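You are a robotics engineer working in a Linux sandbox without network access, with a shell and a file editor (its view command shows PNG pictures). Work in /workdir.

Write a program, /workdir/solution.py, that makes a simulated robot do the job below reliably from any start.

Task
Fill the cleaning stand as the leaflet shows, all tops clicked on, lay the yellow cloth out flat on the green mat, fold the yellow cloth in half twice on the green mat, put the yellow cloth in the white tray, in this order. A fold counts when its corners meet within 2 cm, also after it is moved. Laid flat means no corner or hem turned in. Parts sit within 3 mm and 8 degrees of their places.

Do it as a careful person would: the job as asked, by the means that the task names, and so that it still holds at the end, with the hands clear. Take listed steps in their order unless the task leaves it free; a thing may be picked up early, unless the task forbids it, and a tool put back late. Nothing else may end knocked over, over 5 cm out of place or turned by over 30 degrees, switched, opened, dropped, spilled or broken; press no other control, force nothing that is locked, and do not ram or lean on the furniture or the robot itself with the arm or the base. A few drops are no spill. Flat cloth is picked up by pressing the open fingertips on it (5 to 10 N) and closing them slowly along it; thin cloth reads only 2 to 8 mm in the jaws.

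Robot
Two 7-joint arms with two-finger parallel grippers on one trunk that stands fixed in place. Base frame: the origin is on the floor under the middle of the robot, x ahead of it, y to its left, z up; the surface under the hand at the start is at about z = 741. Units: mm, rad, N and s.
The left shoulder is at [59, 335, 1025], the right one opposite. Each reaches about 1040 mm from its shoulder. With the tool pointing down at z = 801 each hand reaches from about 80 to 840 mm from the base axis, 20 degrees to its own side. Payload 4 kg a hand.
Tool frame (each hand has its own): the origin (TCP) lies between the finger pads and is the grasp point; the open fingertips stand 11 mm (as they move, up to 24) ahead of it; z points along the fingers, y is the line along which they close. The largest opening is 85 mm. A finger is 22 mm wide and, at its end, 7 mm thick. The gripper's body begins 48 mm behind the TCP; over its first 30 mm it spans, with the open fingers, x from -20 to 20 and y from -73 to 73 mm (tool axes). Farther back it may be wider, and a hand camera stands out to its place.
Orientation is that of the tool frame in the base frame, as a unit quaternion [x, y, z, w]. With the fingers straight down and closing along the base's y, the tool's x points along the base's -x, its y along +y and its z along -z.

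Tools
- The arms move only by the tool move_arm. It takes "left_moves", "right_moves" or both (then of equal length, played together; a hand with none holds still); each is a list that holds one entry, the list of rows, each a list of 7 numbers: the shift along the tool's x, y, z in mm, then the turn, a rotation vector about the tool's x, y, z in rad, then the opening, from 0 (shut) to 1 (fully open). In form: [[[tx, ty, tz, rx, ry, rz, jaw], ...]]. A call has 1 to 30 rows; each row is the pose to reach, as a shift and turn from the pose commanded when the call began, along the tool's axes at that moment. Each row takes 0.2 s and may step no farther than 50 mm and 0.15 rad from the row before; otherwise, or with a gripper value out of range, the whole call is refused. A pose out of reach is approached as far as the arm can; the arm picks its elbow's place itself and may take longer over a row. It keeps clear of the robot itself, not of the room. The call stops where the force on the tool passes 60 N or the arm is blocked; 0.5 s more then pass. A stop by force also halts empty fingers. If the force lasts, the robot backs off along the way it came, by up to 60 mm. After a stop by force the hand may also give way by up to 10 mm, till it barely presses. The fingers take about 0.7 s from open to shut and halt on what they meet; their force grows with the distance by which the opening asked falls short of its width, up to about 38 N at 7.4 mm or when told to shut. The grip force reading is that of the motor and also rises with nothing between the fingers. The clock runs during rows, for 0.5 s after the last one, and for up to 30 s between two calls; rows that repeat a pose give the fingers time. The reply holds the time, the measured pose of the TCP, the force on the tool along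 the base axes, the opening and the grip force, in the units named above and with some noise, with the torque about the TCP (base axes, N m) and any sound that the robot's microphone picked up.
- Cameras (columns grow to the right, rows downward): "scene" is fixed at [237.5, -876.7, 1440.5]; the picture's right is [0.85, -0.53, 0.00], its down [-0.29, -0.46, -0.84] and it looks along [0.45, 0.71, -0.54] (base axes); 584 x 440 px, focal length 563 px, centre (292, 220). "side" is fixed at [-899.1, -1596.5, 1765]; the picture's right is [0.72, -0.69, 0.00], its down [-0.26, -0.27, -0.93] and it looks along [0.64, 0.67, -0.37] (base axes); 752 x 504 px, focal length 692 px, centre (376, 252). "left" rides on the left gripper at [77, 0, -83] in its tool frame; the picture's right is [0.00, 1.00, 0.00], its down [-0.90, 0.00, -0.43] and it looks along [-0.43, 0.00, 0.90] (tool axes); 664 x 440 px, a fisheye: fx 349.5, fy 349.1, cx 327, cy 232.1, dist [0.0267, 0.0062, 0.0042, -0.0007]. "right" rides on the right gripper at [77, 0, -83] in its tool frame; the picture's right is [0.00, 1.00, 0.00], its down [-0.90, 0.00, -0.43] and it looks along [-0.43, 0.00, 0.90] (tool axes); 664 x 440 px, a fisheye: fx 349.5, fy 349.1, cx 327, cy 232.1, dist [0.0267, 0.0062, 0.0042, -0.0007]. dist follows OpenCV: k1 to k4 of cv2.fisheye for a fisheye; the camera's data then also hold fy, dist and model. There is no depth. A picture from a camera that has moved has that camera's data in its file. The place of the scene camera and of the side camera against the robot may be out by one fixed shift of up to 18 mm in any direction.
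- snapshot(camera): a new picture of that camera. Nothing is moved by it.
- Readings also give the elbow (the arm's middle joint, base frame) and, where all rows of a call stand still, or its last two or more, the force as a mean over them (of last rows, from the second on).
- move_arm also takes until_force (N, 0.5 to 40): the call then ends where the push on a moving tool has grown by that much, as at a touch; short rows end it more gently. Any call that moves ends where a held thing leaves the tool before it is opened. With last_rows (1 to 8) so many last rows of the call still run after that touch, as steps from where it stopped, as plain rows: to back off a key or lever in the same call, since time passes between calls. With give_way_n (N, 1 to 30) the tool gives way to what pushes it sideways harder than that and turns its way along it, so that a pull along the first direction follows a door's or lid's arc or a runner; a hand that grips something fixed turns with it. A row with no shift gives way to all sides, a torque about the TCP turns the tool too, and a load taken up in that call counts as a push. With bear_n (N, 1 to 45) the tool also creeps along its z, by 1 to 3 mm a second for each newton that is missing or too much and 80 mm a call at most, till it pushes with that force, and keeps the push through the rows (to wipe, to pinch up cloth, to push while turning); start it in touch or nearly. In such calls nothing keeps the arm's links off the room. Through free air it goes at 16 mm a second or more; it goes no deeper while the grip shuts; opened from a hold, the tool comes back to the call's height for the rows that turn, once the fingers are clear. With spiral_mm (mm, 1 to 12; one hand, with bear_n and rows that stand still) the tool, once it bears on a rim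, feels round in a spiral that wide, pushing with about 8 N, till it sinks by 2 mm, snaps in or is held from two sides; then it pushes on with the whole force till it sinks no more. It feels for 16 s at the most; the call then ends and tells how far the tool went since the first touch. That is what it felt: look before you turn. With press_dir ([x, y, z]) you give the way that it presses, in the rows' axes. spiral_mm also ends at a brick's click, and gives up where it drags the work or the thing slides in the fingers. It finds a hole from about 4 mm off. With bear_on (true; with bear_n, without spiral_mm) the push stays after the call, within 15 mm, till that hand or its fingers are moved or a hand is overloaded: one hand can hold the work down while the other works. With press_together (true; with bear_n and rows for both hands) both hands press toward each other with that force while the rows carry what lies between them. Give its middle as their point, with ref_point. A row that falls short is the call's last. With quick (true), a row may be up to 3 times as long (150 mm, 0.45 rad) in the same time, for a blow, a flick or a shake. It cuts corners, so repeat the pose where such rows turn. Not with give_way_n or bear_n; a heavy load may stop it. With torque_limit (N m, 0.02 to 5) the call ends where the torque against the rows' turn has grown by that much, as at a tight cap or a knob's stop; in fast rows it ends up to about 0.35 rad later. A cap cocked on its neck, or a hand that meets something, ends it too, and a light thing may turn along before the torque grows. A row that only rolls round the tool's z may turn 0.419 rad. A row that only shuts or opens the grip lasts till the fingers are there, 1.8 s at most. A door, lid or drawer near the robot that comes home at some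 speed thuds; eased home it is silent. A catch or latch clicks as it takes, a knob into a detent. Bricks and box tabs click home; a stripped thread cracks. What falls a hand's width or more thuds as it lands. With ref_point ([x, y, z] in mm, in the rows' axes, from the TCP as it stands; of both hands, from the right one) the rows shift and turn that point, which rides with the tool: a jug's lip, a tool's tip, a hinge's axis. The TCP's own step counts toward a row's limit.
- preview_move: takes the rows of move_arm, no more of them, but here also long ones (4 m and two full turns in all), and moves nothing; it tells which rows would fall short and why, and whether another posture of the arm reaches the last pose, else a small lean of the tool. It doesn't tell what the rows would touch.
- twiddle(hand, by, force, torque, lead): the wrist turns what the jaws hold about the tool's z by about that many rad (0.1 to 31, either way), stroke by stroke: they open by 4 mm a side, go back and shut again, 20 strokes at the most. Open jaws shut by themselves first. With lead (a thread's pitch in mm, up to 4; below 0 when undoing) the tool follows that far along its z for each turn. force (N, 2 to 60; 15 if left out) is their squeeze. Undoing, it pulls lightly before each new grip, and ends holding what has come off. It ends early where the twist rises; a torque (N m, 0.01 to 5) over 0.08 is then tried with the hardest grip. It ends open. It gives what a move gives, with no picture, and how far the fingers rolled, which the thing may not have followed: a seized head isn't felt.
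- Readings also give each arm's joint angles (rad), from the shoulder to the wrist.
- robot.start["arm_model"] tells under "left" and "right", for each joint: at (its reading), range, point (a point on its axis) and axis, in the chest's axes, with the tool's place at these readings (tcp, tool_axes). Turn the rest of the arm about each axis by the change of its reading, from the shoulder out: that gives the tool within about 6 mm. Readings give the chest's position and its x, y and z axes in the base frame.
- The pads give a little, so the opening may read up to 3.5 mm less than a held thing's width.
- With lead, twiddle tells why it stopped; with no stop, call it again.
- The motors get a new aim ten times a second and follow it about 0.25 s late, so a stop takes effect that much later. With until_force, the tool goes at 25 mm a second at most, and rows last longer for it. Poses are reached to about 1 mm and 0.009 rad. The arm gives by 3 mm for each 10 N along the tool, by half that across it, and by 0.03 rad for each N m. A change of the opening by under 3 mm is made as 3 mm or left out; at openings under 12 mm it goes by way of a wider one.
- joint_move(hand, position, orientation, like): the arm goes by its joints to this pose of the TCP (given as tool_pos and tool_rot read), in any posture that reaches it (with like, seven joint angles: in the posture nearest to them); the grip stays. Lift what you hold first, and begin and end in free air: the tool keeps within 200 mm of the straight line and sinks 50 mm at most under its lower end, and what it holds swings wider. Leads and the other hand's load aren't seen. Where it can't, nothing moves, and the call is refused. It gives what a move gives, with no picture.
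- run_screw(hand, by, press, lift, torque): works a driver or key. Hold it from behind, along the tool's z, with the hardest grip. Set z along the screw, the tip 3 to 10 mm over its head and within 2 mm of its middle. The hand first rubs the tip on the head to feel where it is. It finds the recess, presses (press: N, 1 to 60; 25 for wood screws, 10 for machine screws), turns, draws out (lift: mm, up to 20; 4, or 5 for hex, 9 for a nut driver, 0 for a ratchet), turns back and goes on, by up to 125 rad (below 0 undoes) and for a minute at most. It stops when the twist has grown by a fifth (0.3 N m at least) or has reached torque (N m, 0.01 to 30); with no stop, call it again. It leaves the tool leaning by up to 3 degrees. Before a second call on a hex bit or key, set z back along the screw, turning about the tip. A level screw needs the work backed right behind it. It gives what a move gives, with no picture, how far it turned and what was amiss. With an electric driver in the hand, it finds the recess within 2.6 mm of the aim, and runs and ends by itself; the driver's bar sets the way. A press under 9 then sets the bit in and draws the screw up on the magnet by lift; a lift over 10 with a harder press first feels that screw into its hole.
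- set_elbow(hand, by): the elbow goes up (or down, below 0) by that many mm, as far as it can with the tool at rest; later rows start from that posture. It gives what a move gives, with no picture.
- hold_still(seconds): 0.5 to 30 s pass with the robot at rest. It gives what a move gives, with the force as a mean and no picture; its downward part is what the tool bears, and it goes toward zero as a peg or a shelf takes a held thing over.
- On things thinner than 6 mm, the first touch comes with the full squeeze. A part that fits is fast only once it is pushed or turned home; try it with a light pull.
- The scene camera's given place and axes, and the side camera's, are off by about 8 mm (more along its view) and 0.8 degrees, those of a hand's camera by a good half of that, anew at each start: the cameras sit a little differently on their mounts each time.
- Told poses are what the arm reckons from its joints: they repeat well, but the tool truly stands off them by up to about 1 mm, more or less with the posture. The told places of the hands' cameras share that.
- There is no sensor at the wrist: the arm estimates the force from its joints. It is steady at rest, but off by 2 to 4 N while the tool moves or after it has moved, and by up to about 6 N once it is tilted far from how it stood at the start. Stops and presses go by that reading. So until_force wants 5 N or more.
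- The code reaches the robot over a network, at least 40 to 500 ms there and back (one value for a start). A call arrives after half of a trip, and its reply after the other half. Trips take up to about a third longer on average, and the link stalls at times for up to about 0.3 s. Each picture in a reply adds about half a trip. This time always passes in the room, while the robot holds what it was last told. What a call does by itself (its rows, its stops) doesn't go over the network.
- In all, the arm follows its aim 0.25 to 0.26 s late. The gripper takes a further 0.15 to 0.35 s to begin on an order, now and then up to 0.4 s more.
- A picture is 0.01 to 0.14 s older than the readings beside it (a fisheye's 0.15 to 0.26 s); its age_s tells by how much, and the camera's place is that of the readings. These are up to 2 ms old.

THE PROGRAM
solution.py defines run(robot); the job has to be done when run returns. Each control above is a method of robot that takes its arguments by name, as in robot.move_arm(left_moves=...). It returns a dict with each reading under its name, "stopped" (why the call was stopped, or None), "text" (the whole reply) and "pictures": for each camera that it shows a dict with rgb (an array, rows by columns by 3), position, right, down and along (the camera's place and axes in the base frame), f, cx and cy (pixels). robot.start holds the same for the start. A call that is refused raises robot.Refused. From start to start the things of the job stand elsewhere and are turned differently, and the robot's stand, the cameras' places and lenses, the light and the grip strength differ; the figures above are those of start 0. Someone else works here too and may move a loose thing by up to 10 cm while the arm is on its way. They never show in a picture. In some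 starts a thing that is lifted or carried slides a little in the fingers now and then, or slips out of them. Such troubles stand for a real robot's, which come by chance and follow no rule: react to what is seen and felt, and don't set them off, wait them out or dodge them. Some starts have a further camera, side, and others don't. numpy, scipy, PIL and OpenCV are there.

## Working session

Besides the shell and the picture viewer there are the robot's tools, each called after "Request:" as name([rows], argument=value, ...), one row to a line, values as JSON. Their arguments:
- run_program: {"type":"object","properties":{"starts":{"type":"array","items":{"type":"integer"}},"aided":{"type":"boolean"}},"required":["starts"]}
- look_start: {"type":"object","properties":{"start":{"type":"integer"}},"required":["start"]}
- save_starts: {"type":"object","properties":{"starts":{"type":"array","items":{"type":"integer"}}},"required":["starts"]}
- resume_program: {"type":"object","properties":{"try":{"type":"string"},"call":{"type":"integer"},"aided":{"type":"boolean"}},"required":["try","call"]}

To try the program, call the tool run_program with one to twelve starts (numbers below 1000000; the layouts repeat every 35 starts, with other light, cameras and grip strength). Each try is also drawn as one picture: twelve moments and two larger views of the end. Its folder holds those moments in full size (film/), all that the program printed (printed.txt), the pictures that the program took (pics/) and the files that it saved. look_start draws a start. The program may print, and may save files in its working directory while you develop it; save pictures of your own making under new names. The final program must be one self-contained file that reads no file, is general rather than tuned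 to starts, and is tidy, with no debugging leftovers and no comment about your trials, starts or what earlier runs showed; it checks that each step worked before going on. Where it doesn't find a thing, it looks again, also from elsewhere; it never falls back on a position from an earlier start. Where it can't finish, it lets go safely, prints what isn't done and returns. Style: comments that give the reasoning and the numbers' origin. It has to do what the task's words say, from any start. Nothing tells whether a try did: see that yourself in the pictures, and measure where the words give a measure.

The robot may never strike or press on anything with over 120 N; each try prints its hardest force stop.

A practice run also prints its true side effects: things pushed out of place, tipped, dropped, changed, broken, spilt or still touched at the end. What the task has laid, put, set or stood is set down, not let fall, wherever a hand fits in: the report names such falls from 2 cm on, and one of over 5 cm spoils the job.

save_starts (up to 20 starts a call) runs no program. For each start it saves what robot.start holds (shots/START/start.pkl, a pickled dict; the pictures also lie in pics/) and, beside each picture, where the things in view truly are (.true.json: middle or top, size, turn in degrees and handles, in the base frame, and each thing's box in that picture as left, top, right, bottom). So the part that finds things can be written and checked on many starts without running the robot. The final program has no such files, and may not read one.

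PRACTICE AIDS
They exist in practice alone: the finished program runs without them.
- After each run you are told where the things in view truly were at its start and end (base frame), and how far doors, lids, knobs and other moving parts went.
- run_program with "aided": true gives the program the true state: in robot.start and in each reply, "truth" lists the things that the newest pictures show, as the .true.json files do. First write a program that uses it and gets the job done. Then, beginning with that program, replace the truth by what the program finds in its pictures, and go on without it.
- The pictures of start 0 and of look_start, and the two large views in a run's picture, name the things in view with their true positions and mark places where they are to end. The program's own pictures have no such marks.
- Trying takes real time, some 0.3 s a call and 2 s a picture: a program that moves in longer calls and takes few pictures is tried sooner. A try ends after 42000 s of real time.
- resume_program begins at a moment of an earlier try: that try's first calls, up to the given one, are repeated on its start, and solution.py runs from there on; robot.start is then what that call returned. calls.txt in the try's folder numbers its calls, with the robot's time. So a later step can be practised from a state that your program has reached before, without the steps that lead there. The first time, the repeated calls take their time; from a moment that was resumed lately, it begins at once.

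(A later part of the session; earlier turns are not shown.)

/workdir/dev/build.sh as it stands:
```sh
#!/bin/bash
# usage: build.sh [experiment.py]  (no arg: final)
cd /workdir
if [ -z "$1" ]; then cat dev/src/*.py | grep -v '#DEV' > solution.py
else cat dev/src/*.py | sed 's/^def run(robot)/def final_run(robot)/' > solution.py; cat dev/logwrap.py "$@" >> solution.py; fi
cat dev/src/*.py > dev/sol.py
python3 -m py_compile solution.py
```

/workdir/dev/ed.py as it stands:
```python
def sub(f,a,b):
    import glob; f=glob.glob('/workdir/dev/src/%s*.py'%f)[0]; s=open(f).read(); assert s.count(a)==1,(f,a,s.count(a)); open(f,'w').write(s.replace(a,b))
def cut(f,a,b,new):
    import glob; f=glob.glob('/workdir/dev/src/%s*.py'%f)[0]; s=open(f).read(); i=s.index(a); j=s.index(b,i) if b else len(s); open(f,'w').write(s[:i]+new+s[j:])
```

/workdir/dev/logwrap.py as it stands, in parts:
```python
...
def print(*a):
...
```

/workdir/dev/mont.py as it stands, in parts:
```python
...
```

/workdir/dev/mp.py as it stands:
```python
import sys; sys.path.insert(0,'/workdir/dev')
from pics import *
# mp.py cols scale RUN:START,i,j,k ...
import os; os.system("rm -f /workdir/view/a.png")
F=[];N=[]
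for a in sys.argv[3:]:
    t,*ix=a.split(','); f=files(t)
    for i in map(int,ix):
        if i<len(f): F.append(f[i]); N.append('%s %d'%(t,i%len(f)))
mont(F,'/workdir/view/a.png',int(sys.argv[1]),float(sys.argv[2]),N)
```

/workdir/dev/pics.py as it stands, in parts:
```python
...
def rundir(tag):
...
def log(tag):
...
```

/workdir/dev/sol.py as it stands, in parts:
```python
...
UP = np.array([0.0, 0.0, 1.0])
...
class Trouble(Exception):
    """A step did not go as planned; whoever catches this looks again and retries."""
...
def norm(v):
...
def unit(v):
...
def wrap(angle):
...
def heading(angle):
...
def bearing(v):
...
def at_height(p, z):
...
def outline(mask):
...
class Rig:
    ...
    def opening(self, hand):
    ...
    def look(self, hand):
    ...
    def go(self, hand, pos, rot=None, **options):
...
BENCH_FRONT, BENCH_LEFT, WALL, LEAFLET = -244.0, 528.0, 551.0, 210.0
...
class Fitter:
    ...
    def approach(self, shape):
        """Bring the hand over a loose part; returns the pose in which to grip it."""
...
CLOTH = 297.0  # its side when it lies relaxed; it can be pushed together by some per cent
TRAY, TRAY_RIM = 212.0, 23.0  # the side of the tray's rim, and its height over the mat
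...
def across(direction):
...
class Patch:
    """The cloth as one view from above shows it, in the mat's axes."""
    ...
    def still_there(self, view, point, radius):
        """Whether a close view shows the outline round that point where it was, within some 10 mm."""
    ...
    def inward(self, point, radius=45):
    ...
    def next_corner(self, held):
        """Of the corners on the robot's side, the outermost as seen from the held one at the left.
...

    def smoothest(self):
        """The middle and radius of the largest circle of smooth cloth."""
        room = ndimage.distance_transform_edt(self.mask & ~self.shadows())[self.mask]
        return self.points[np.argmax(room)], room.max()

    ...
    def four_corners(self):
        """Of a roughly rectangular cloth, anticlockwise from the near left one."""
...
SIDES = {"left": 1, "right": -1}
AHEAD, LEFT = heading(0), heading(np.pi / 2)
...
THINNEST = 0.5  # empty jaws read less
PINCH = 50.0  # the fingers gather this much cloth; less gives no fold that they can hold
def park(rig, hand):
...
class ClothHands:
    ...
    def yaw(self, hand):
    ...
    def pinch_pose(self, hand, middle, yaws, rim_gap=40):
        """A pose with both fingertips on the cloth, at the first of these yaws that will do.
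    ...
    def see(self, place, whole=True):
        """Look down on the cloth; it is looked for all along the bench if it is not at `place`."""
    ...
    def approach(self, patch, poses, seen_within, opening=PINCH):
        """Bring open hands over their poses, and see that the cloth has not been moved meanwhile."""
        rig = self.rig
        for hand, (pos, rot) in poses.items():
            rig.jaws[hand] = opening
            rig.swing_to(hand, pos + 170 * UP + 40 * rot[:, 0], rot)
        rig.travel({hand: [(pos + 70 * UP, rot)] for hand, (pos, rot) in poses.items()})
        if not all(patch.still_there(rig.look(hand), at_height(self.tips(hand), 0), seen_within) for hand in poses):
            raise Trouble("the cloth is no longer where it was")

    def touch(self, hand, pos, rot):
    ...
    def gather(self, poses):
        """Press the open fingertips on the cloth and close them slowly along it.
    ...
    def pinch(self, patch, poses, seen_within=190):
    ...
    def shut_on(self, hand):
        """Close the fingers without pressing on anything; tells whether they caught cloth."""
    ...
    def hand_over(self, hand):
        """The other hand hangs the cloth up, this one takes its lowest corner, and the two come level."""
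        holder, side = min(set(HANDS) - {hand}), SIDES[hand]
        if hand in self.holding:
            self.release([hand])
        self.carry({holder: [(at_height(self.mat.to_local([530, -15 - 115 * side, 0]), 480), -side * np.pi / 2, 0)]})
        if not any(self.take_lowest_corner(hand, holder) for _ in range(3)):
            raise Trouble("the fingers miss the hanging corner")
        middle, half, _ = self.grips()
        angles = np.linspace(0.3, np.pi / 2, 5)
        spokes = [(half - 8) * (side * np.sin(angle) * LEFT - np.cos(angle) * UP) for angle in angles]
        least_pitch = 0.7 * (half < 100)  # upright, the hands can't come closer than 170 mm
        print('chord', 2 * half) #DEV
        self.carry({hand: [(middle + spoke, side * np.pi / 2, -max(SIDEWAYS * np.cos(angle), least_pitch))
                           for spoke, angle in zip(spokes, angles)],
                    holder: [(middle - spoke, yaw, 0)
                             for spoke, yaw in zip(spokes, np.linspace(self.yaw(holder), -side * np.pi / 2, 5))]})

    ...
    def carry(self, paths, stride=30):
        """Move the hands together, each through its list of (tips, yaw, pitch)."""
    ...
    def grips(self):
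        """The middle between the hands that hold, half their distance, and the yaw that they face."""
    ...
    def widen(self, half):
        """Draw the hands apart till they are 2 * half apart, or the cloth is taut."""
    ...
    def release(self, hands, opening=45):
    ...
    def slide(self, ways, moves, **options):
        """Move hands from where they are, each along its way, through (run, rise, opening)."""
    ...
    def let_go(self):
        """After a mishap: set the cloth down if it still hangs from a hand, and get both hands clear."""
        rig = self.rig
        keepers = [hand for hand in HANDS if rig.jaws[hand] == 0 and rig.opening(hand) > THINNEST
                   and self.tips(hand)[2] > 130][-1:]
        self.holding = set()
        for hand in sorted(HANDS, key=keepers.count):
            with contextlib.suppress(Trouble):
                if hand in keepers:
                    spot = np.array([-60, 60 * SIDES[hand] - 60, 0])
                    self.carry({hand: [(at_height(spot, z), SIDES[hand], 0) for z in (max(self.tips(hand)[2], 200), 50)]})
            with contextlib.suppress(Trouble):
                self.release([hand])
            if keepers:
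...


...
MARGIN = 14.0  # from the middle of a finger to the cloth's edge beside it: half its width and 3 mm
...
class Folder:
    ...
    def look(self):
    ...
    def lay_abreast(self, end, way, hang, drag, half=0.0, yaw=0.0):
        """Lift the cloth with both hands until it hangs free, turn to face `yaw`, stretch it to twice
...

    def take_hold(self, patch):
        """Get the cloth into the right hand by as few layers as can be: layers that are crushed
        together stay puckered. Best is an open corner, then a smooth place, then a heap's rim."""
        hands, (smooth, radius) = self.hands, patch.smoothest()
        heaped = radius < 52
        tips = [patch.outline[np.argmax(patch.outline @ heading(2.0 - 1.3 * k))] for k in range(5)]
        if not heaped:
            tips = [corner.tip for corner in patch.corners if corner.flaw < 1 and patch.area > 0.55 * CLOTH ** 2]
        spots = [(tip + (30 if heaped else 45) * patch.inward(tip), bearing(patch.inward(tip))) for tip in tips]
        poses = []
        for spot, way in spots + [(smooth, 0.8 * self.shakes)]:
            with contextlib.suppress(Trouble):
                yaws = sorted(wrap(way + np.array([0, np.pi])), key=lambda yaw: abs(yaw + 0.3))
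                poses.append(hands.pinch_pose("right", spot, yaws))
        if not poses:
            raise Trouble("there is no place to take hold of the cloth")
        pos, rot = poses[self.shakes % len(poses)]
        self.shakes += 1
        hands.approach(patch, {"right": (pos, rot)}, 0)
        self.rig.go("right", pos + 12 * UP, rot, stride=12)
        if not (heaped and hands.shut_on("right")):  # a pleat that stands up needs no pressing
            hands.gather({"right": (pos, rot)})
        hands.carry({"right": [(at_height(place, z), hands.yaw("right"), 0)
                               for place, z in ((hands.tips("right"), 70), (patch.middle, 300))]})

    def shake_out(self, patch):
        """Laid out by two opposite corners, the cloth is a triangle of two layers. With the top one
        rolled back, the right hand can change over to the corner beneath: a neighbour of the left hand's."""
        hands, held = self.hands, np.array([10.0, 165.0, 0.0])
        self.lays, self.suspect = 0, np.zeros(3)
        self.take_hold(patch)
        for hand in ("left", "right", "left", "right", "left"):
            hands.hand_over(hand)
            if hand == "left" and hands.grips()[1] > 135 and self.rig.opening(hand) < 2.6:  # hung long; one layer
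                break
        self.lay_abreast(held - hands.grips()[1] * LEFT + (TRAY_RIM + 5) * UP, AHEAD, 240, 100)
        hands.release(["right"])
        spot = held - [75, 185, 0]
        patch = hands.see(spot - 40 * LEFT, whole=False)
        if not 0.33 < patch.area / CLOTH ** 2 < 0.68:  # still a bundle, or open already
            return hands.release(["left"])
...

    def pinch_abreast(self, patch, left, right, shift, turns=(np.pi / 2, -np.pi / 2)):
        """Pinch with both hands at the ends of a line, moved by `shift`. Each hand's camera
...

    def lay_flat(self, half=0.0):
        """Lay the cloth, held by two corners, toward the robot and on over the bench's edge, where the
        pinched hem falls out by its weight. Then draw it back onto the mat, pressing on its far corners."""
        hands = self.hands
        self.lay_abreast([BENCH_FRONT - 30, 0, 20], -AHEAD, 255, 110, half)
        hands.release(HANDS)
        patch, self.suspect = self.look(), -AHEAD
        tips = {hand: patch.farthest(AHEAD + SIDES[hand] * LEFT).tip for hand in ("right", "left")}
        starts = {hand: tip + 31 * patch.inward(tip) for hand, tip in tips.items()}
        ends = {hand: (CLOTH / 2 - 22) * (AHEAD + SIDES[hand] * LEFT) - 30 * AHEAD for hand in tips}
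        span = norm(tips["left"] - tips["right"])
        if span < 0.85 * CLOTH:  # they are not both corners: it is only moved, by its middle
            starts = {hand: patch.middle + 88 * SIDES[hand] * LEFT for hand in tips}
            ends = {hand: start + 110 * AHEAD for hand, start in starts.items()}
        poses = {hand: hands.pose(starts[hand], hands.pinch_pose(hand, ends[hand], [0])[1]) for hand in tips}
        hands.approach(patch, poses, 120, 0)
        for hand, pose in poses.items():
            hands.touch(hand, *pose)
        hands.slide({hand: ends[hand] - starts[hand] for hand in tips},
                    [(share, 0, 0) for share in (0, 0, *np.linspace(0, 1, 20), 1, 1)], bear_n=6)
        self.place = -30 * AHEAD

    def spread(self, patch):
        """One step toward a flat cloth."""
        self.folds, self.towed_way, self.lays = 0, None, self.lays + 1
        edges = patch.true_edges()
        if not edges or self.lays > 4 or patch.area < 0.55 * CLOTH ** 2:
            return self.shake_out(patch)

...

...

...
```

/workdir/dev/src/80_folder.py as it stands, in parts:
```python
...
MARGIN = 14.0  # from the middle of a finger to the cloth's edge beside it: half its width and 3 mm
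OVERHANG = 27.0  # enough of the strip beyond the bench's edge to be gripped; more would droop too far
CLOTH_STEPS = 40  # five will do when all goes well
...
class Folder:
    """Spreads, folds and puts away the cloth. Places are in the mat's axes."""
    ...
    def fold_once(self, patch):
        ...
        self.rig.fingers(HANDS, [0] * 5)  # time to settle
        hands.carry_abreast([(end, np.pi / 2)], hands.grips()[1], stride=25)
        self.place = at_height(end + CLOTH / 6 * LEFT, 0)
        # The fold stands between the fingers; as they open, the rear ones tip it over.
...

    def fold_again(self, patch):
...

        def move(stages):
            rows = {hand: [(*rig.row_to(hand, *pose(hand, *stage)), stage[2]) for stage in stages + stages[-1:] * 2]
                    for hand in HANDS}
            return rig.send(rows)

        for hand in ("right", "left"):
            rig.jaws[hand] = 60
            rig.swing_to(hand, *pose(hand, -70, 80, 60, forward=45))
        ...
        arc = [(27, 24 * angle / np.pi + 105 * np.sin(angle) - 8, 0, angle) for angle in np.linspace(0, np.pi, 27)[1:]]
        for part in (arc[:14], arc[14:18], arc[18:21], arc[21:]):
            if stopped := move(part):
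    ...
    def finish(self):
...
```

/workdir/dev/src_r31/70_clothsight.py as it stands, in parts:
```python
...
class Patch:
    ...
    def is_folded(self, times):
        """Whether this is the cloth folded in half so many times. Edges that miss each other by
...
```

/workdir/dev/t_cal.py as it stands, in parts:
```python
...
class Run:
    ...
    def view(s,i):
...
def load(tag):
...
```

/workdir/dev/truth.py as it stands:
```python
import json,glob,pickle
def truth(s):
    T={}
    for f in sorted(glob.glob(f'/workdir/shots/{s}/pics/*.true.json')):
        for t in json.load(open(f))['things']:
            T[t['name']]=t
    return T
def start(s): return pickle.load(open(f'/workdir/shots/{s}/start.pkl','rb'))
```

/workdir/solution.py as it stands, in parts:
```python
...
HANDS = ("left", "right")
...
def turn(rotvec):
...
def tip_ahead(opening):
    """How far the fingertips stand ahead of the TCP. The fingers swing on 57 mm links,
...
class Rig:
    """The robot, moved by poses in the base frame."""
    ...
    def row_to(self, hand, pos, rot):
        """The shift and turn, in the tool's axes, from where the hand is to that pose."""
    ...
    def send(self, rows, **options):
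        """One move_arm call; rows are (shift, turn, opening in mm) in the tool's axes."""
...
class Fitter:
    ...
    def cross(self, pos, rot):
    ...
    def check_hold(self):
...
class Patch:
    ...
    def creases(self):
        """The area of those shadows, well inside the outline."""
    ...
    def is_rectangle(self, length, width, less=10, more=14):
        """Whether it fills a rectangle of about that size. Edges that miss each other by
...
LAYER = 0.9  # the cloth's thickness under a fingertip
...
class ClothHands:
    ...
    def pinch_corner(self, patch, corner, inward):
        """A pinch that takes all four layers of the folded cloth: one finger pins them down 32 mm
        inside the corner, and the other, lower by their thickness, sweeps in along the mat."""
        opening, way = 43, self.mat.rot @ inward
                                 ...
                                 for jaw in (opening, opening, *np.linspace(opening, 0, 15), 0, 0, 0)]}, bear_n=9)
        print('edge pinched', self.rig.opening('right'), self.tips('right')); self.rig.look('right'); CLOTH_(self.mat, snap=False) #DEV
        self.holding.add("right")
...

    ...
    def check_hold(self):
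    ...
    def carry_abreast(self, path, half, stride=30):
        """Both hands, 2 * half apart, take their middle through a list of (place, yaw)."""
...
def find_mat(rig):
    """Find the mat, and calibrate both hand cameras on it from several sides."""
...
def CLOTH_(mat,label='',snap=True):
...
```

```bash
cd /workdir/dev && cat t_cal.py | head -40; cat > t_mid.py <<'E'
from t_cal import *
import re,ast
for tag,i0 in (('52:12',184),('52:2',106),('52:18',99),('52:28',108),('52:34',124)):
    R=load(tag); P=Patch(R.view(i0),R.mat); C=dict(zip(('right','left'),(c.point for c in P.four_corners()[2:])))
    L=open(rundir(tag)+'/debug.txt').read().split('\n'); print(tag,{h:c[:2].round() for h,c in C.items()},[l for l in L if 'CLOTH shut' in l][0][20:90])
    for i in range(i0+4,i0+12):
        V=R.view(i)
        try: Q=Patch(V,R.mat)
        except Trouble as t: print(i,t); continue
        c=min(Q.corners,key=lambda c:norm(c.tip-C[V.hand]))
        print('  ',i,V.hand,(c.point-C[V.hand])[:2].round(1),(c.tip-C[V.hand])[:2].round(1),'flaw %.1f'%c.flaw)
E
python3 t_mid.py
```

```text
import sys,time; sys.path.insert(0,'/workdir/dev')
from pics import *; from sol import *; from truth import truth
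import sol
np.set_printoptions(precision=2,suppress=True,linewidth=200)
class Run:
    def __init__(s,tag,mo=None):
        s.tag=tag; s.f=files(tag); s.L=log(tag); s.st=[]; s.tr=[]; s.call=[]; last=s.L[0][2]; T={}
        for k,(n,kw,r) in enumerate(s.L):
            if 'time_s' in r: last=r
            t=r.get('truth') or []
            for x in (t['things'] if isinstance(t,dict) else t): T[x['name']]=x
            if n=='snapshot': s.st.append(last); s.tr.append(dict(T)); s.call.append(k)
        s.mo=mo or {h:np.zeros(7) for h in HANDS}
    def view(s,i):
        p,h=pic(s.f[i]); r=s.st[i]
        return View(p,h,(np.array(r[h+'_tool_pos']),Rotation.from_quat(r[h+'_tool_rot']).as_matrix()),r[h+'_opening'],s.mo[h])
    def cal(s,sel=range(12),verbose=False):
        V=[s.view(i) for i in sel]; t=time.time(); s.mat,s.mo=calibrate(V,rough_mat(V,741)); mat,mo=s.mat,s.mo
        if verbose: print(s.tag,mat.centre,'%.2f %.2f'%(np.degrees(mat.yaw),mat.half*2),*[np.r_[mo[h][:3],np.degrees(mo[h][3:6]),100*mo[h][6]] for h in HANDS],'med %.2f'%np.median(abs(calibrate.fit.fun)),'%.1fs'%(time.time()-t))
        return s
NAMES=dict(zip(['screen spray bottle','dust blower bulb','glue remover bottle','swab tube','lens brush','spray cap','blower nozzle','dropper cap','swab cap'],[SPRAY,BULB,GLUE,TUBE,BRUSH,SPRAY_CAP,NOZZLE,DROPPER_CAP,SWAB_CAP]))
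sol.ERR=lambda p:''; sol.TRUE=lambda p:''
def load(tag):
    import pickle; m,mo=pickle.load(open(rundir(tag)+'/cal.pkl','rb')); R=Run(tag,mo); R.mat=Mat(*m); return R
sol.BAD=lambda p:False
52:12 {'right': array([  24., -106.]), 'left': array([34., 40.])} t [[-268, 29, -3], [12, 42, 0], [17, 43, 2], [-267, 36, 1]] 0.48 t 195
   188 left [-12.1  -0.1] [-15.7  -1.6] flaw 0.7
   189 right [-4.6  9.9] [-13.2   6.4] flaw 1.5
   190 left [-12.9  -0.7] [-15.9  -2. ] flaw 0.5
   191 right [-5.2  5.2] [-6.3  6.3] flaw 0.5
   192 left [-14.   -0.1] [-16.2  -1.7] flaw 0.5
   193 right [-5.2  4.9] [-6.1  5.9] flaw 0.7
   194 left [-17.5   0.9] [-16.7  -0.8] flaw 1.1
   195 right [-16.8   3.6] [-4.6  9.7] flaw 2.7
52:2 {'right': array([  25., -108.]), 'left': array([30., 36.])} t [[-269, 34, 4], [-256, 30, -18], [23, 21, 1], [8, 33, 3]] 0.48 t 102
   110 left [ -2.7 -12.9] [ -6.2 -18.5] flaw 1.1
   111 right [30.9 31.1] [19.1 32.1] flaw 4.1
   112 left [ -3.9 -12.1] [ -7. -17.] flaw 1.3
   113 right [-4.7 12.6] [ 7.8 26.2] flaw 3.1
   114 left [ -4.8 -12.3] [ -7.2 -16.5] flaw 1.3
   115 right [-7.9  9.5] [ 1.9 20.3] flaw 2.4
   116 left [-24.   -6.6] [ -7.4 -15.7] flaw 3.1
   117 right [-17.2   3.8] [-4.5  9.2] flaw 2.7
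52:18 {'right': array([  31., -103.]), 'left': array([30., 46.])} t [[-268, 42, 4], [-261, 37, 1], [20, 40, 2], [22, 43, 6]] 0.49 t 1022
   103 left [-5.2 -4.8] [-6.1 -7.8] flaw 0.5
   104 right [-12.9  15.1] [-1.4 16.9] flaw 4.9
   105 left [-6.  -4.7] [-6.8 -7.5] flaw 0.5
   106 right [-1.3  7.8] [ 1.5 10. ] flaw 0.6
   107 left [-6.4 -5.8] [-6.9 -8. ] flaw 0.4
   108 right [-2.7  6.3] [-1.2  8.6] flaw 0.5
   109 left [-15.6  -5. ] [-6.2 -9. ] flaw 2.6
   110 right [-14.1   4.3] [-1.9  7.8] flaw 2.7
52:28 {'right': array([  28., -103.]), 'left': array([27., 45.])} t [[-271, 39, 5], [-266, 36, 3], [20, 38, 1], [20, 42, 4]] 0.48 t 1083
   112 left [-6.  -5.4] [-4.4 -8.1] flaw 0.8
   113 right [11.4 16.9] [11.4 17. ] flaw 4.6
   114 left [-5.8 -5.3] [-5.  -7.4] flaw 0.6
   115 right [-5.  11.6] [ 5.4 14.1] flaw 1.8
   116 left [-7.3 -4.8] [-7.  -6.1] flaw 0.4
   117 right [-2.   8.9] [ 2.4 11. ] flaw 0.8
   118 left [-16.4  -4.3] [-6.  -7.6] flaw 2.8
   119 right [-8.1  6.6] [ 0.4 11. ] flaw 2.5
52:34 {'right': array([  28., -106.]), 'left': array([24., 43.])} t [[7, 45, 3], [-271, 36, 5], [-275, 31, 1], [5, 45, 1]] 0.47 t 1401.7
   128 left [-6.9  2. ] [-15.6  -1.1] flaw 1.6
   129 right [-16.1   4. ] [-18.8   5.2] flaw 0.5
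   130 left [-16.    1.5] [-17.1  -0.3] flaw 0.4
   131 right [-16.7   4.8] [-18.   6.] flaw 0.3
   132 left [-16.    1.4] [-16.4  -0.8] flaw 0.4
   133 right [-16.2   5.3] [-18.2   5.7] flaw 0.3
   134 left [-13.3   1. ] [-16.6   0.3] flaw 1.7
   135 right [-23.9   5. ] [-16.8   6.2] flaw 1.8
```

```bash
cd /workdir/dev && python3 -c "
from pics import *
s=log('52:18')[0][2]; print(s['arm_model']['right']['range'])"; python3 mp.py 4 0.7 52:18,118,121 52:28,127,130 52:34,143,146 52:12,203,206; sed -n 1,40p t_tray.py
```

```text
[[-3.05433, 3.05433], [-2.19911, 2.19911], [-3.05433, 3.05433], [0.03491, 2.53073], [-3.05433, 3.05433], [-2.04204, 2.04204], [-3.05433, 3.05433]]
from truth import *
from sol import *
def towing_path(start, way, end, out):
    first, last = at_height(start,0) - 160 * way, end - (160 + 90) * out
    reach = 0.36 * norm(last - first)
    t = np.linspace(0, 1, 11)[1:, None]
    points = np.array([first, first + reach * way, last - reach * out, last])[:,None]
    while len(points) > 2:
        points = (1 - t) * points[:-1] + t * points[1:]
    ways = unit(points[1] - points[0])
    return [*zip((1 - t) * points[0] + t * points[1] + 160 * ways, ways), *((end - run * out, out) for run in (60, 30, 0))]
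class R: pass
T_=[]
for s in range(35):
    T=truth(s); r=R(); r.start=start(s); rig=Rig(r)
    m,t=T['green mat'],T['white tray'] if 'white tray' in T else T['tray']
    mc=np.array(m.get('top') or m.get('centre')); myaw=wrap(4*np.radians(m['yaw']))/4
    mat=Mat(*mc,myaw,400); H=ClothHands(rig,mat)
    c=at_height(mat.to_local(np.array(t.get('centre') or t.get('top'))),0); ty=np.radians(t['yaw'])-myaw
    out=[]; im=np.full((200,230,3),255,np.uint8); px=lambda p:np.rint(np.stack([(230-p[...,1])/3.3,(420-p[...,0])/3.3],-1)).astype(np.int32)
    cv2.polylines(im,[px(np.array([c+150*heading(ty+np.pi/4+k*np.pi/2) for k in range(4)]))],True,(0,0,0)); cv2.rectangle(im,tuple(px(np.array([200,200.]))),tuple(px(np.array([-200,-200.]))),(0,160,0))
    cv2.rectangle(im,tuple(px(np.array([420,400.]))),tuple(px(np.array([225,10.]))),(0,0,0))
    for k in range(4):
        b=wrap(ty+k*np.pi/2+np.pi/4)
        if not -2.2<b<-0.1: continue
        ls=[]
        for p,w in towing_path(np.array([-13,-12,0.]),heading(-np.pi/4),c+75*heading(b),heading(b)):
            pos,rot=H.reaching('right',p+30*UP,pitched(myaw+bearing(w)+np.pi/2,0))
            l=yaw_and_lean(rot)[1]@mat.rot; ls.append((l@w,l@across(w)))
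            col=(255,0,0) if b<-1.1 else (0,0,255)
            cv2.circle(im,tuple(px(p)),2,col,-1); cv2.circle(im,tuple(px(p-75*w+106*across(w))),0,col,-1)
        ls=np.array(ls)
        out.append('%4.0f: max %.2f end roll %.2f pitch %.2f'%(np.degrees(b),np.linalg.norm(ls,axis=1).max(),*ls[-1]))
    print('%2d'%s,c[:2].round(),' | '.join(sorted(out,key=lambda x:float(x[:4])))); cv2.putText(im,str(s),(200,190),0,0.5,(0,0,0)); T_.append(im)
cv2.imwrite('../view/a.png',np.vstack([np.hstack(T_[k:k+7]) for k in range(0,35,7)]))
```

View /workdir/view/a.png

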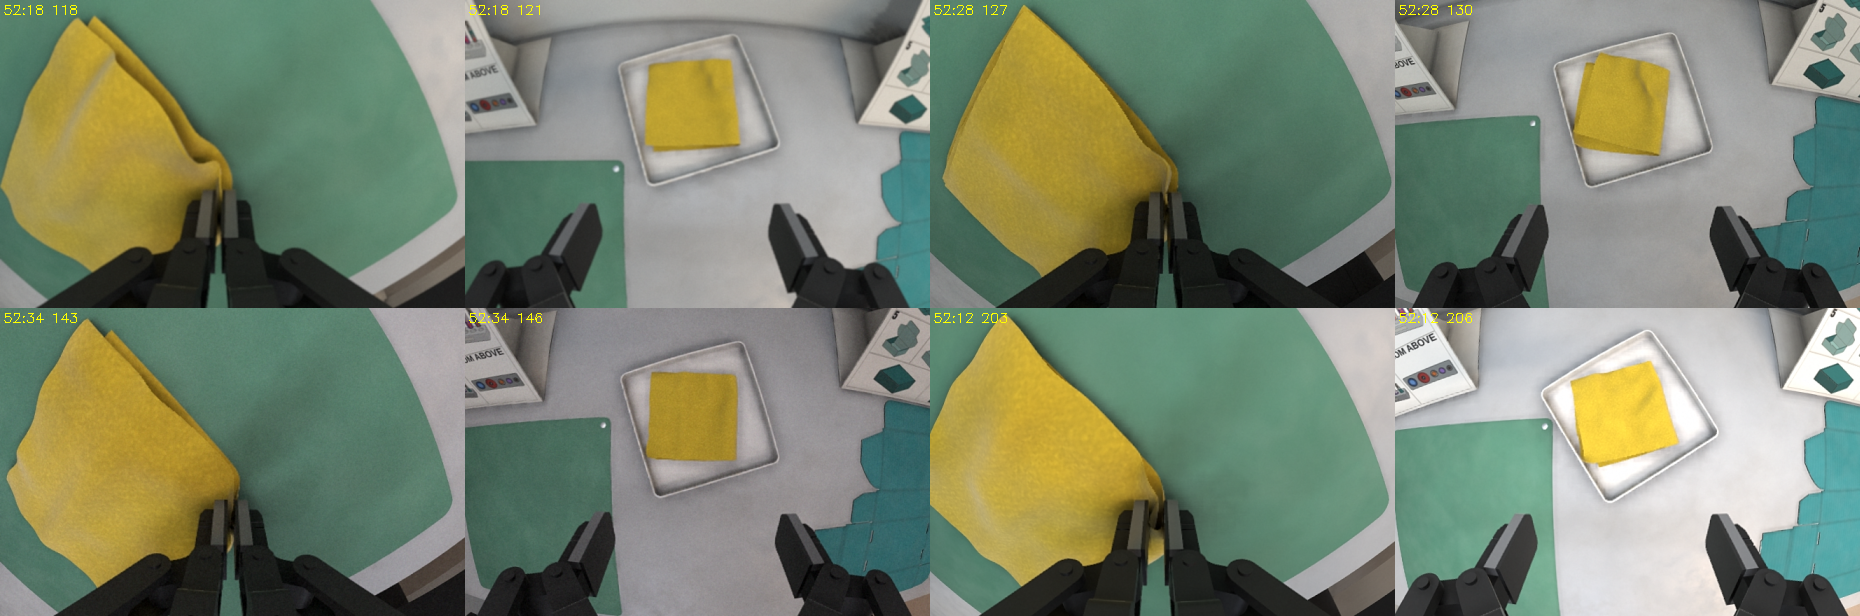

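```bash
cd /workdir && cp -r dev/src dev/src_r52 && grep -h "\] tow" runs/048_start{17,21,24,25,3}/debug.txt runs/052_start{12,34}/debug.txt | head -20; cd dev && cat > /tmp/e.py <<'E'
import sys; sys.path.insert(0,'/workdir/dev')
from ed import *
cut('80','    def take_hold(self, patch):','    def pinch_abreast(','''    def take_hold(self, patch):
        """Get the cloth into the right hand by as few layers as can be: layers that are crushed
        together stay puckered. Best is a smooth place, else a heap's rim."""
        hands, (smooth, radius) = self.hands, patch.smoothest()
        heaped = radius < 52
        tips = [patch.outline[np.argmax(patch.outline @ heading(2.0 - 1.3 * k))] for k in range(5 * heaped)]
        spots = [(tip + 30 * patch.inward(tip), bearing(patch.inward(tip))) for tip in tips]
        poses = []
        for spot, way in spots + [(smooth, 0.8 * self.shakes)]:
            with contextlib.suppress(Trouble):
                yaws = sorted(wrap(way + np.array([0, np.pi])), key=lambda yaw: abs(yaw + 0.3))
                poses.append(hands.pinch_pose("right", spot, yaws))
        if not poses:
            raise Trouble("there is no place to take hold of the cloth")
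        pos, rot = poses[self.shakes % len(poses)]
        self.shakes += 1
        hands.approach(patch, {"right": (pos, rot)}, 0)
        self.rig.go("right", pos + 12 * UP, rot, stride=12)
        if not (heaped and hands.shut_on("right")):  # a pleat that stands up needs no pressing
            hands.gather({"right": (pos, rot)})
        hands.carry({"right": [(at_height(place, z), hands.yaw("right"), 0)
                               for place, z in ((hands.tips("right"), 70), (patch.middle, 300))]})

    def shake_out(self, patch):
        """Passed from hand to hand by whatever hangs lowest, the cloth untangles and comes to hang by two
        opposite corners. Whatever fails after that, the left hand keeps its corner, and the passing goes on."""
        hands = self.hands
        self.lays, self.suspect = 0, np.zeros(3)
        self.take_hold(patch)
        for attempt in range(5):
            if attempt:
                hands.hand_over("right")
            hands.hand_over("left")
            if hands.grips()[1] > 135 and self.rig.opening("left") < 2.6:  # it hung long, and this is one layer
                try:
                    hands.widen(190 * (attempt > 0))  # the first hold is too weak to pull on
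                    self.change_to_next_corner()
                    return self.lay_flat(CLOTH / 2 - 22)
                except Trouble as trouble:
                    print('TROUBLE', trouble) #DEV
                    if "left" not in hands.holding or self.rig.opening("left") < THINNEST:
                        raise
        raise Trouble("the cloth stays tangled")

    def change_to_next_corner(self):
        """Laid out by two opposite corners, the cloth is a triangle of two layers. With the top one
        rolled back, the right hand can change over to the corner beneath: a neighbour of the left hand's."""
        hands, held = self.hands, np.array([10.0, 165.0, 0.0])
        self.lay_abreast(held - hands.grips()[1] * LEFT + (TRAY_RIM + 5) * UP, AHEAD, 240, 100)
        hands.release(["right"])
        spot = held - [75, 185, 0]
        patch = hands.see(spot - 40 * LEFT, whole=False)
        if patch.area < 0.38 * CLOTH ** 2:
            raise Trouble("the cloth is still a bundle")
        if patch.area < 0.68 * CLOTH ** 2:  # else it lies open already
            hands.pinch(patch, {"right": hands.pinch_pose("right", spot, [-np.pi / 2])}, 0)
            hands.carry({"right": [(spot + [run, 0, z], -np.pi / 2, 0) for run, z in ((20, 35), (80, 45), (150, 20))]},
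                        stride=20)
            hands.release(["right"])
            patch = hands.see(spot - 40 * LEFT, whole=False)
        corner = patch.next_corner(held)
        along = corner.edges[1]
        print('next', corner.tip, corner.flaw, norm(corner.tip - held), along @ unit(held - corner.tip)) #DEV
        if corner.flaw > 1.5:
            raise Trouble("no second corner lies open")
        grip = corner.tip + MARGIN * along + (6 + PINCH / 2) * across(-along)
        hands.pinch(patch, {"right": hands.pinch_pose("right", grip, bearing(-along) + np.array([0, 0.3, 0.6, 0.9]))}, 0)

''')
cut('80','    def lay_flat(self, half=0.0):','    def spread(','''    def lay_flat(self, half=0.0):
        """Lay the cloth, held by two corners, toward the robot and on over the bench's edge, where the
        pinched hem falls out by its weight. Then draw it back onto the mat, pressing on its far corners.
        One hand or the other has it all the time, so it can't slide off the bench."""
        hands = self.hands
        self.lay_abreast([BENCH_FRONT - 30, 0, 20], -AHEAD, 255, 110, half)
        hands.release(["right"])
        patch = hands.see([-140, -70, 0], whole=False)
        if patch.area < 0.4 * CLOTH ** 2:
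            raise Trouble("the cloth lies doubled")
        inner = patch.inner(21)
        right = inner[np.argmax(inner @ (AHEAD - LEFT))]
        crowding = np.maximum(180 - np.linalg.norm(inner - right, axis=1), 0)  # the hands need that much room
        starts = {"right": right, "left": inner[np.argmax(inner @ (AHEAD + LEFT) - 20 * crowding)]}
        ways = {hand: (CLOTH / 2 - 22) * (AHEAD + SIDES[hand] * LEFT) - 30 * AHEAD - starts[hand] for hand in starts}
        if norm(starts["left"] - right) < 0.72 * CLOTH:  # the left side is turned in, and only moved along
            ways["left"] = ways["right"]
        for hand, start in starts.items():
            if hand == "left":
                hands.release([hand])
            pose = hands.pose(start, hands.pinch_pose(hand, start + ways[hand], [0], 15)[1])
            hands.approach(patch, {hand: pose}, 0, 0)
            hands.touch(hand, *pose)
        hands.slide(ways, [(share, 0, 0) for share in (0, 0, *np.linspace(0, 1, 20), 1, 1)], bear_n=6)
        self.place, self.suspect = -30 * AHEAD, -AHEAD

''')
sub('70','''    def smoothest(self):''','''    def inner(self, depth):
        """The points that lie that far inside the outline."""
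        return self.grid[ndimage.distance_transform_edt(self.mask) > depth]

    def smoothest(self):''')
sub('75','''        if hand in self.holding:
            self.release([hand])
        self.carry({holder: [(at_height(self.mat''','''        if self.tips(hand)[2] < 150 or hand not in self.holding:  # it is in the way of the rising cloth
            self.release([hand])
            park(self.rig, hand)
        else:
            self.release([hand])
        self.carry({holder: [(at_height(self.mat''')
sub('75','''                   and self.tips(hand)[2] > 130][-1:]''','''                   and (self.tips(hand)[2] > 130 or self.tips(hand)[0] < BENCH_FRONT + 40)][-1:]''')
sub('75','''        if not all(patch.still_there(rig.look(hand), at_height(self.tips(hand), 0), seen_within) for hand in poses):''','''        if seen_within and not all(patch.still_there(rig.look(hand), at_height(self.tips(hand), 0), seen_within)
                                   for hand in poses):''')
E
python3 /tmp/e.py
```

```text
[830|p204] tow [-133.66  -56.55  -13.22]
[585|p144] tow [-131.54  -57.46  -26.97]
```

```bash
cd /workdir && cat > /tmp/e.py <<'E'
import sys; sys.path.insert(0,'/workdir/dev')
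from ed import *
sub('75','''        if self.tips(hand)[2] < 150 or hand not in self.holding:  # it is in the way of the rising cloth
            self.release([hand])
            park(self.rig, hand)
        else:
            self.release([hand])
''','''        if hand in self.holding:
            self.release([hand])
''')
sub('80','''                        raise
        raise Trouble("the cloth stays tangled")''','''                        raise
                    hands.release(["right"])
                    park(self.rig, "right")
        raise Trouble("the cloth stays tangled")''')
sub('80','''        for hand, start in starts.items():
            if hand == "left":
                hands.release([hand])
            pose = hands.pose(start, hands.pinch_pose(hand, start + ways[hand], [0], 15)[1])
''','''        poses = {hand: hands.pose(start, hands.pinch_pose(hand, start + ways[hand], [0], 15)[1])
                 for hand, start in starts.items()}
        for hand, pose in poses.items():
            if hand in hands.holding:
                hands.release([hand])
''')
sub('80','OVERHANG = 27.0','OVERHANG = 31.0')
sub('80','''        hands.carry_abreast([(end, np.pi / 2)], hands.grips()[1], stride=25)
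''','''        # The lower half lags as it is drawn along; the last stretch, straight across, brings it back in line.
        hands.carry_abreast([(end + 35 * LEFT, np.pi / 2), (end, np.pi / 2)], hands.grips()[1], stride=25)
''')
cut('80','''        def move(stages):''','''        for hand in ("right", "left"):
            rig.jaws''','''        def move(stages):
            rows = {hand: [(*rig.row_to(hand, *pose(hand, *stage)), stage[2]) for stage in stages + stages[-1:] * 2]
                    for hand in HANDS}
            if (stopped := rig.send(rows)) and self.hands.holding:
                raise Trouble(stopped)

''')
cut('80','''        for part in (arc[:14]''','''        print('flipped\'''','''        move(arc[:21])
        # The strip may have shifted; from here each camera sees its own far corner. Seen so aslant,
        # the left one seems 4 mm too far in, and towing will draw the upper half in by some 3 more.
        shifts = {hand: min((corner.tip - corners[hand] for corner in Patch(rig.look(hand), mat).corners), key=norm)
                  for hand in HANDS}
        for hand, shift in shifts.items():
            if max(norm(shift), norm(shifts["left"])) < 35:
                corners[hand] = corners[hand] + (shift @ way) * way + (shifts["left"] @ across(way) + 7) * across(way)
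        print('shifts', shifts) #DEV
        move(arc[21:])
''')
sub('80','''        self.place = (corners["left"] + corners["right"]) / 2 - CLOTH / 4 * way
''','''        self.place = (corners["left"] + corners["right"]) / 2 - CLOTH / 4 * way
        self.open_corner = corners["left"]
''')
sub('80','''        self.towed_way = None  # once''','''        self.open_corner = None  # where the second fold was to bring all corners together
        self.towed_way = None  # once''')
sub('80','''    def step(self):''','''    def is_folded(self, patch):
        """Whether the second fold is good: square, smooth, and with no corner beyond the others."""
        beyond = patch.four_corners()[3].point - self.open_corner
        print('beyond', beyond) #DEV
        return patch.is_rectangle(CLOTH / 2, CLOTH / 2) and patch.creases() < 200 and beyond.max() < 17

    def step(self):''')
sub('80','''on_mat and patch.is_rectangle(CLOTH / 2, CLOTH / 2) and patch.creases() < 200:''','''on_mat and self.is_folded(patch):''')
cut('75','    def pinch_corner(','    def shut_on(','''    def pinch_corner(self, patch, corner, inward):
        """A pinch that takes all four layers of the folded cloth: one finger pins them down
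        inside the corner, and the other, lower by their thickness, sweeps in along the mat."""
        rig, opening, way = self.rig, PINCH + 12, self.mat.rot @ inward
        pos, rot = self.pinch_pose("right", corner + (PINCH - opening / 2) * inward, [bearing(inward) - np.pi / 2], 32)

        def rolled(jaw):
            """The tool's axes at that opening, and the way from the pinning fingertip to the TCP."""
            axes = turn(np.cross(way, UP) * 4 * LAYER / max(jaw + 7, 26)) @ rot  # a fingertip is 7 mm thick
            return axes, -axes @ [0, np.copysign(jaw / 2, way @ axes[:, 1]), tip_ahead(opening)]

        axes, arm = rolled(opening)
        pose = pos + tip_ahead(opening) * (rot - axes)[:, 2], axes
        self.approach(patch, {"right": pose}, 150, opening)
        self.touch("right", *pose)
        pin, jaws = rig.pos("right") - arm, (opening, opening, *np.linspace(opening, 0, 18), 0, 0, 0)
        rig.send({"right": [(*rig.row_to("right", pin + rolled(jaw)[1], rolled(jaw)[0]), jaw) for jaw in jaws]}, bear_n=9)
        print('edge pinched', self.rig.opening('right'), self.tips('right'), corner + PINCH * inward); self.rig.look('right'); CLOTH_(self.mat, snap=False) #DEV
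        self.holding.add("right")
        self.check_hold()

''')
sub('80','''It follows like a trailer of 100 mm, with its diagonal 0.16 rad to the left of that."""''','''It follows like a trailer of 100 mm, which lags by 0.18 rad in a turn."""''')
sub('80','''final, height = diagonal - 0.16, TRAY_RIM + 25
        last = centre + 55 *''','''final, height = diagonal + np.clip(diagonal - bearing(centre - first), -0.18, 0.18), TRAY_RIM + 25
        last = centre + 44 *''')
E
python3 /tmp/e.py; cat > dev/e21.py <<'E'
CLOTH_STEPS=8
def main(robot):
    rig=Rig(robot); mat=find_mat(rig)
    try: Folder(rig,mat).finish(); print('Done.')
    except Trouble as t: print('Not done',t)
E
sed -n '/def lay_abreast/,/def take_hold/p' dev/src/80_folder.py; dev/build.sh dev/e21.py; python3 -m pyflakes solution.py 2>/dev/null | head
```

```text
    def lay_abreast(self, end, way, hang, drag, half=0.0, yaw=0.0):
        """Lift the cloth with both hands until it hangs free, turn to face `yaw`, stretch it to twice
        `half` if it is held closer, and lay it out toward `way`; the hands' middle ends at `end`."""
        hands = self.hands
        middle, apart, facing = hands.grips()
        hands.carry({hand: [(at_height(hands.tips(hand), max(90, middle[2])), hands.yaw(hand), 0)] for hand in HANDS})
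        top, *path = laying_path(np.array(end, float), way, hang, drag)
        hands.carry_abreast(list(zip(np.linspace(at_height(middle, top[2]), top, 7), np.linspace(facing, yaw, 7))), apart)
        hands.widen(half)
        half = hands.grips()[1] if half > apart else apart
        print('abreast', half, *[self.rig.force(h) for h in HANDS]); CLOTH_(self.mat, 'hang') #DEV
        hands.carry_abreast([(place, yaw) for place in path], half, stride=25)
        self.place = at_height(end - way * hang / 3, 0)

    def take_hold(self, patch):
```

```bash
cd /workdir && grep -c "change_to_next_corner" dev/src/80_folder.py && grep -n "def rolled\|def inner\|def is_folded" dev/src/*.py && dev/build.sh dev/e21.py && tail -6 solution.py
```

```text
2
dev/src/70_clothsight.py:162:    def inner(self, depth):
dev/src/75_clothhands.py:113:        def rolled(jaw):
dev/src/80_folder.py:281:    def is_folded(self, patch):
    c=mat.to_local(np.array(t['own_corners'])); print('CLOTH',label,np.round(c).astype(int).tolist(),t.get('lies_open'),'t',[x[2]['time_s'] for x in _L[0].log if 'time_s' in x[2]][-1]); return c
CLOTH_STEPS=8
def main(robot):
    rig=Rig(robot); mat=find_mat(rig)
    try: Folder(rig,mat).finish(); print('Done.')
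    except Trouble as t: print('Not done',t)
```

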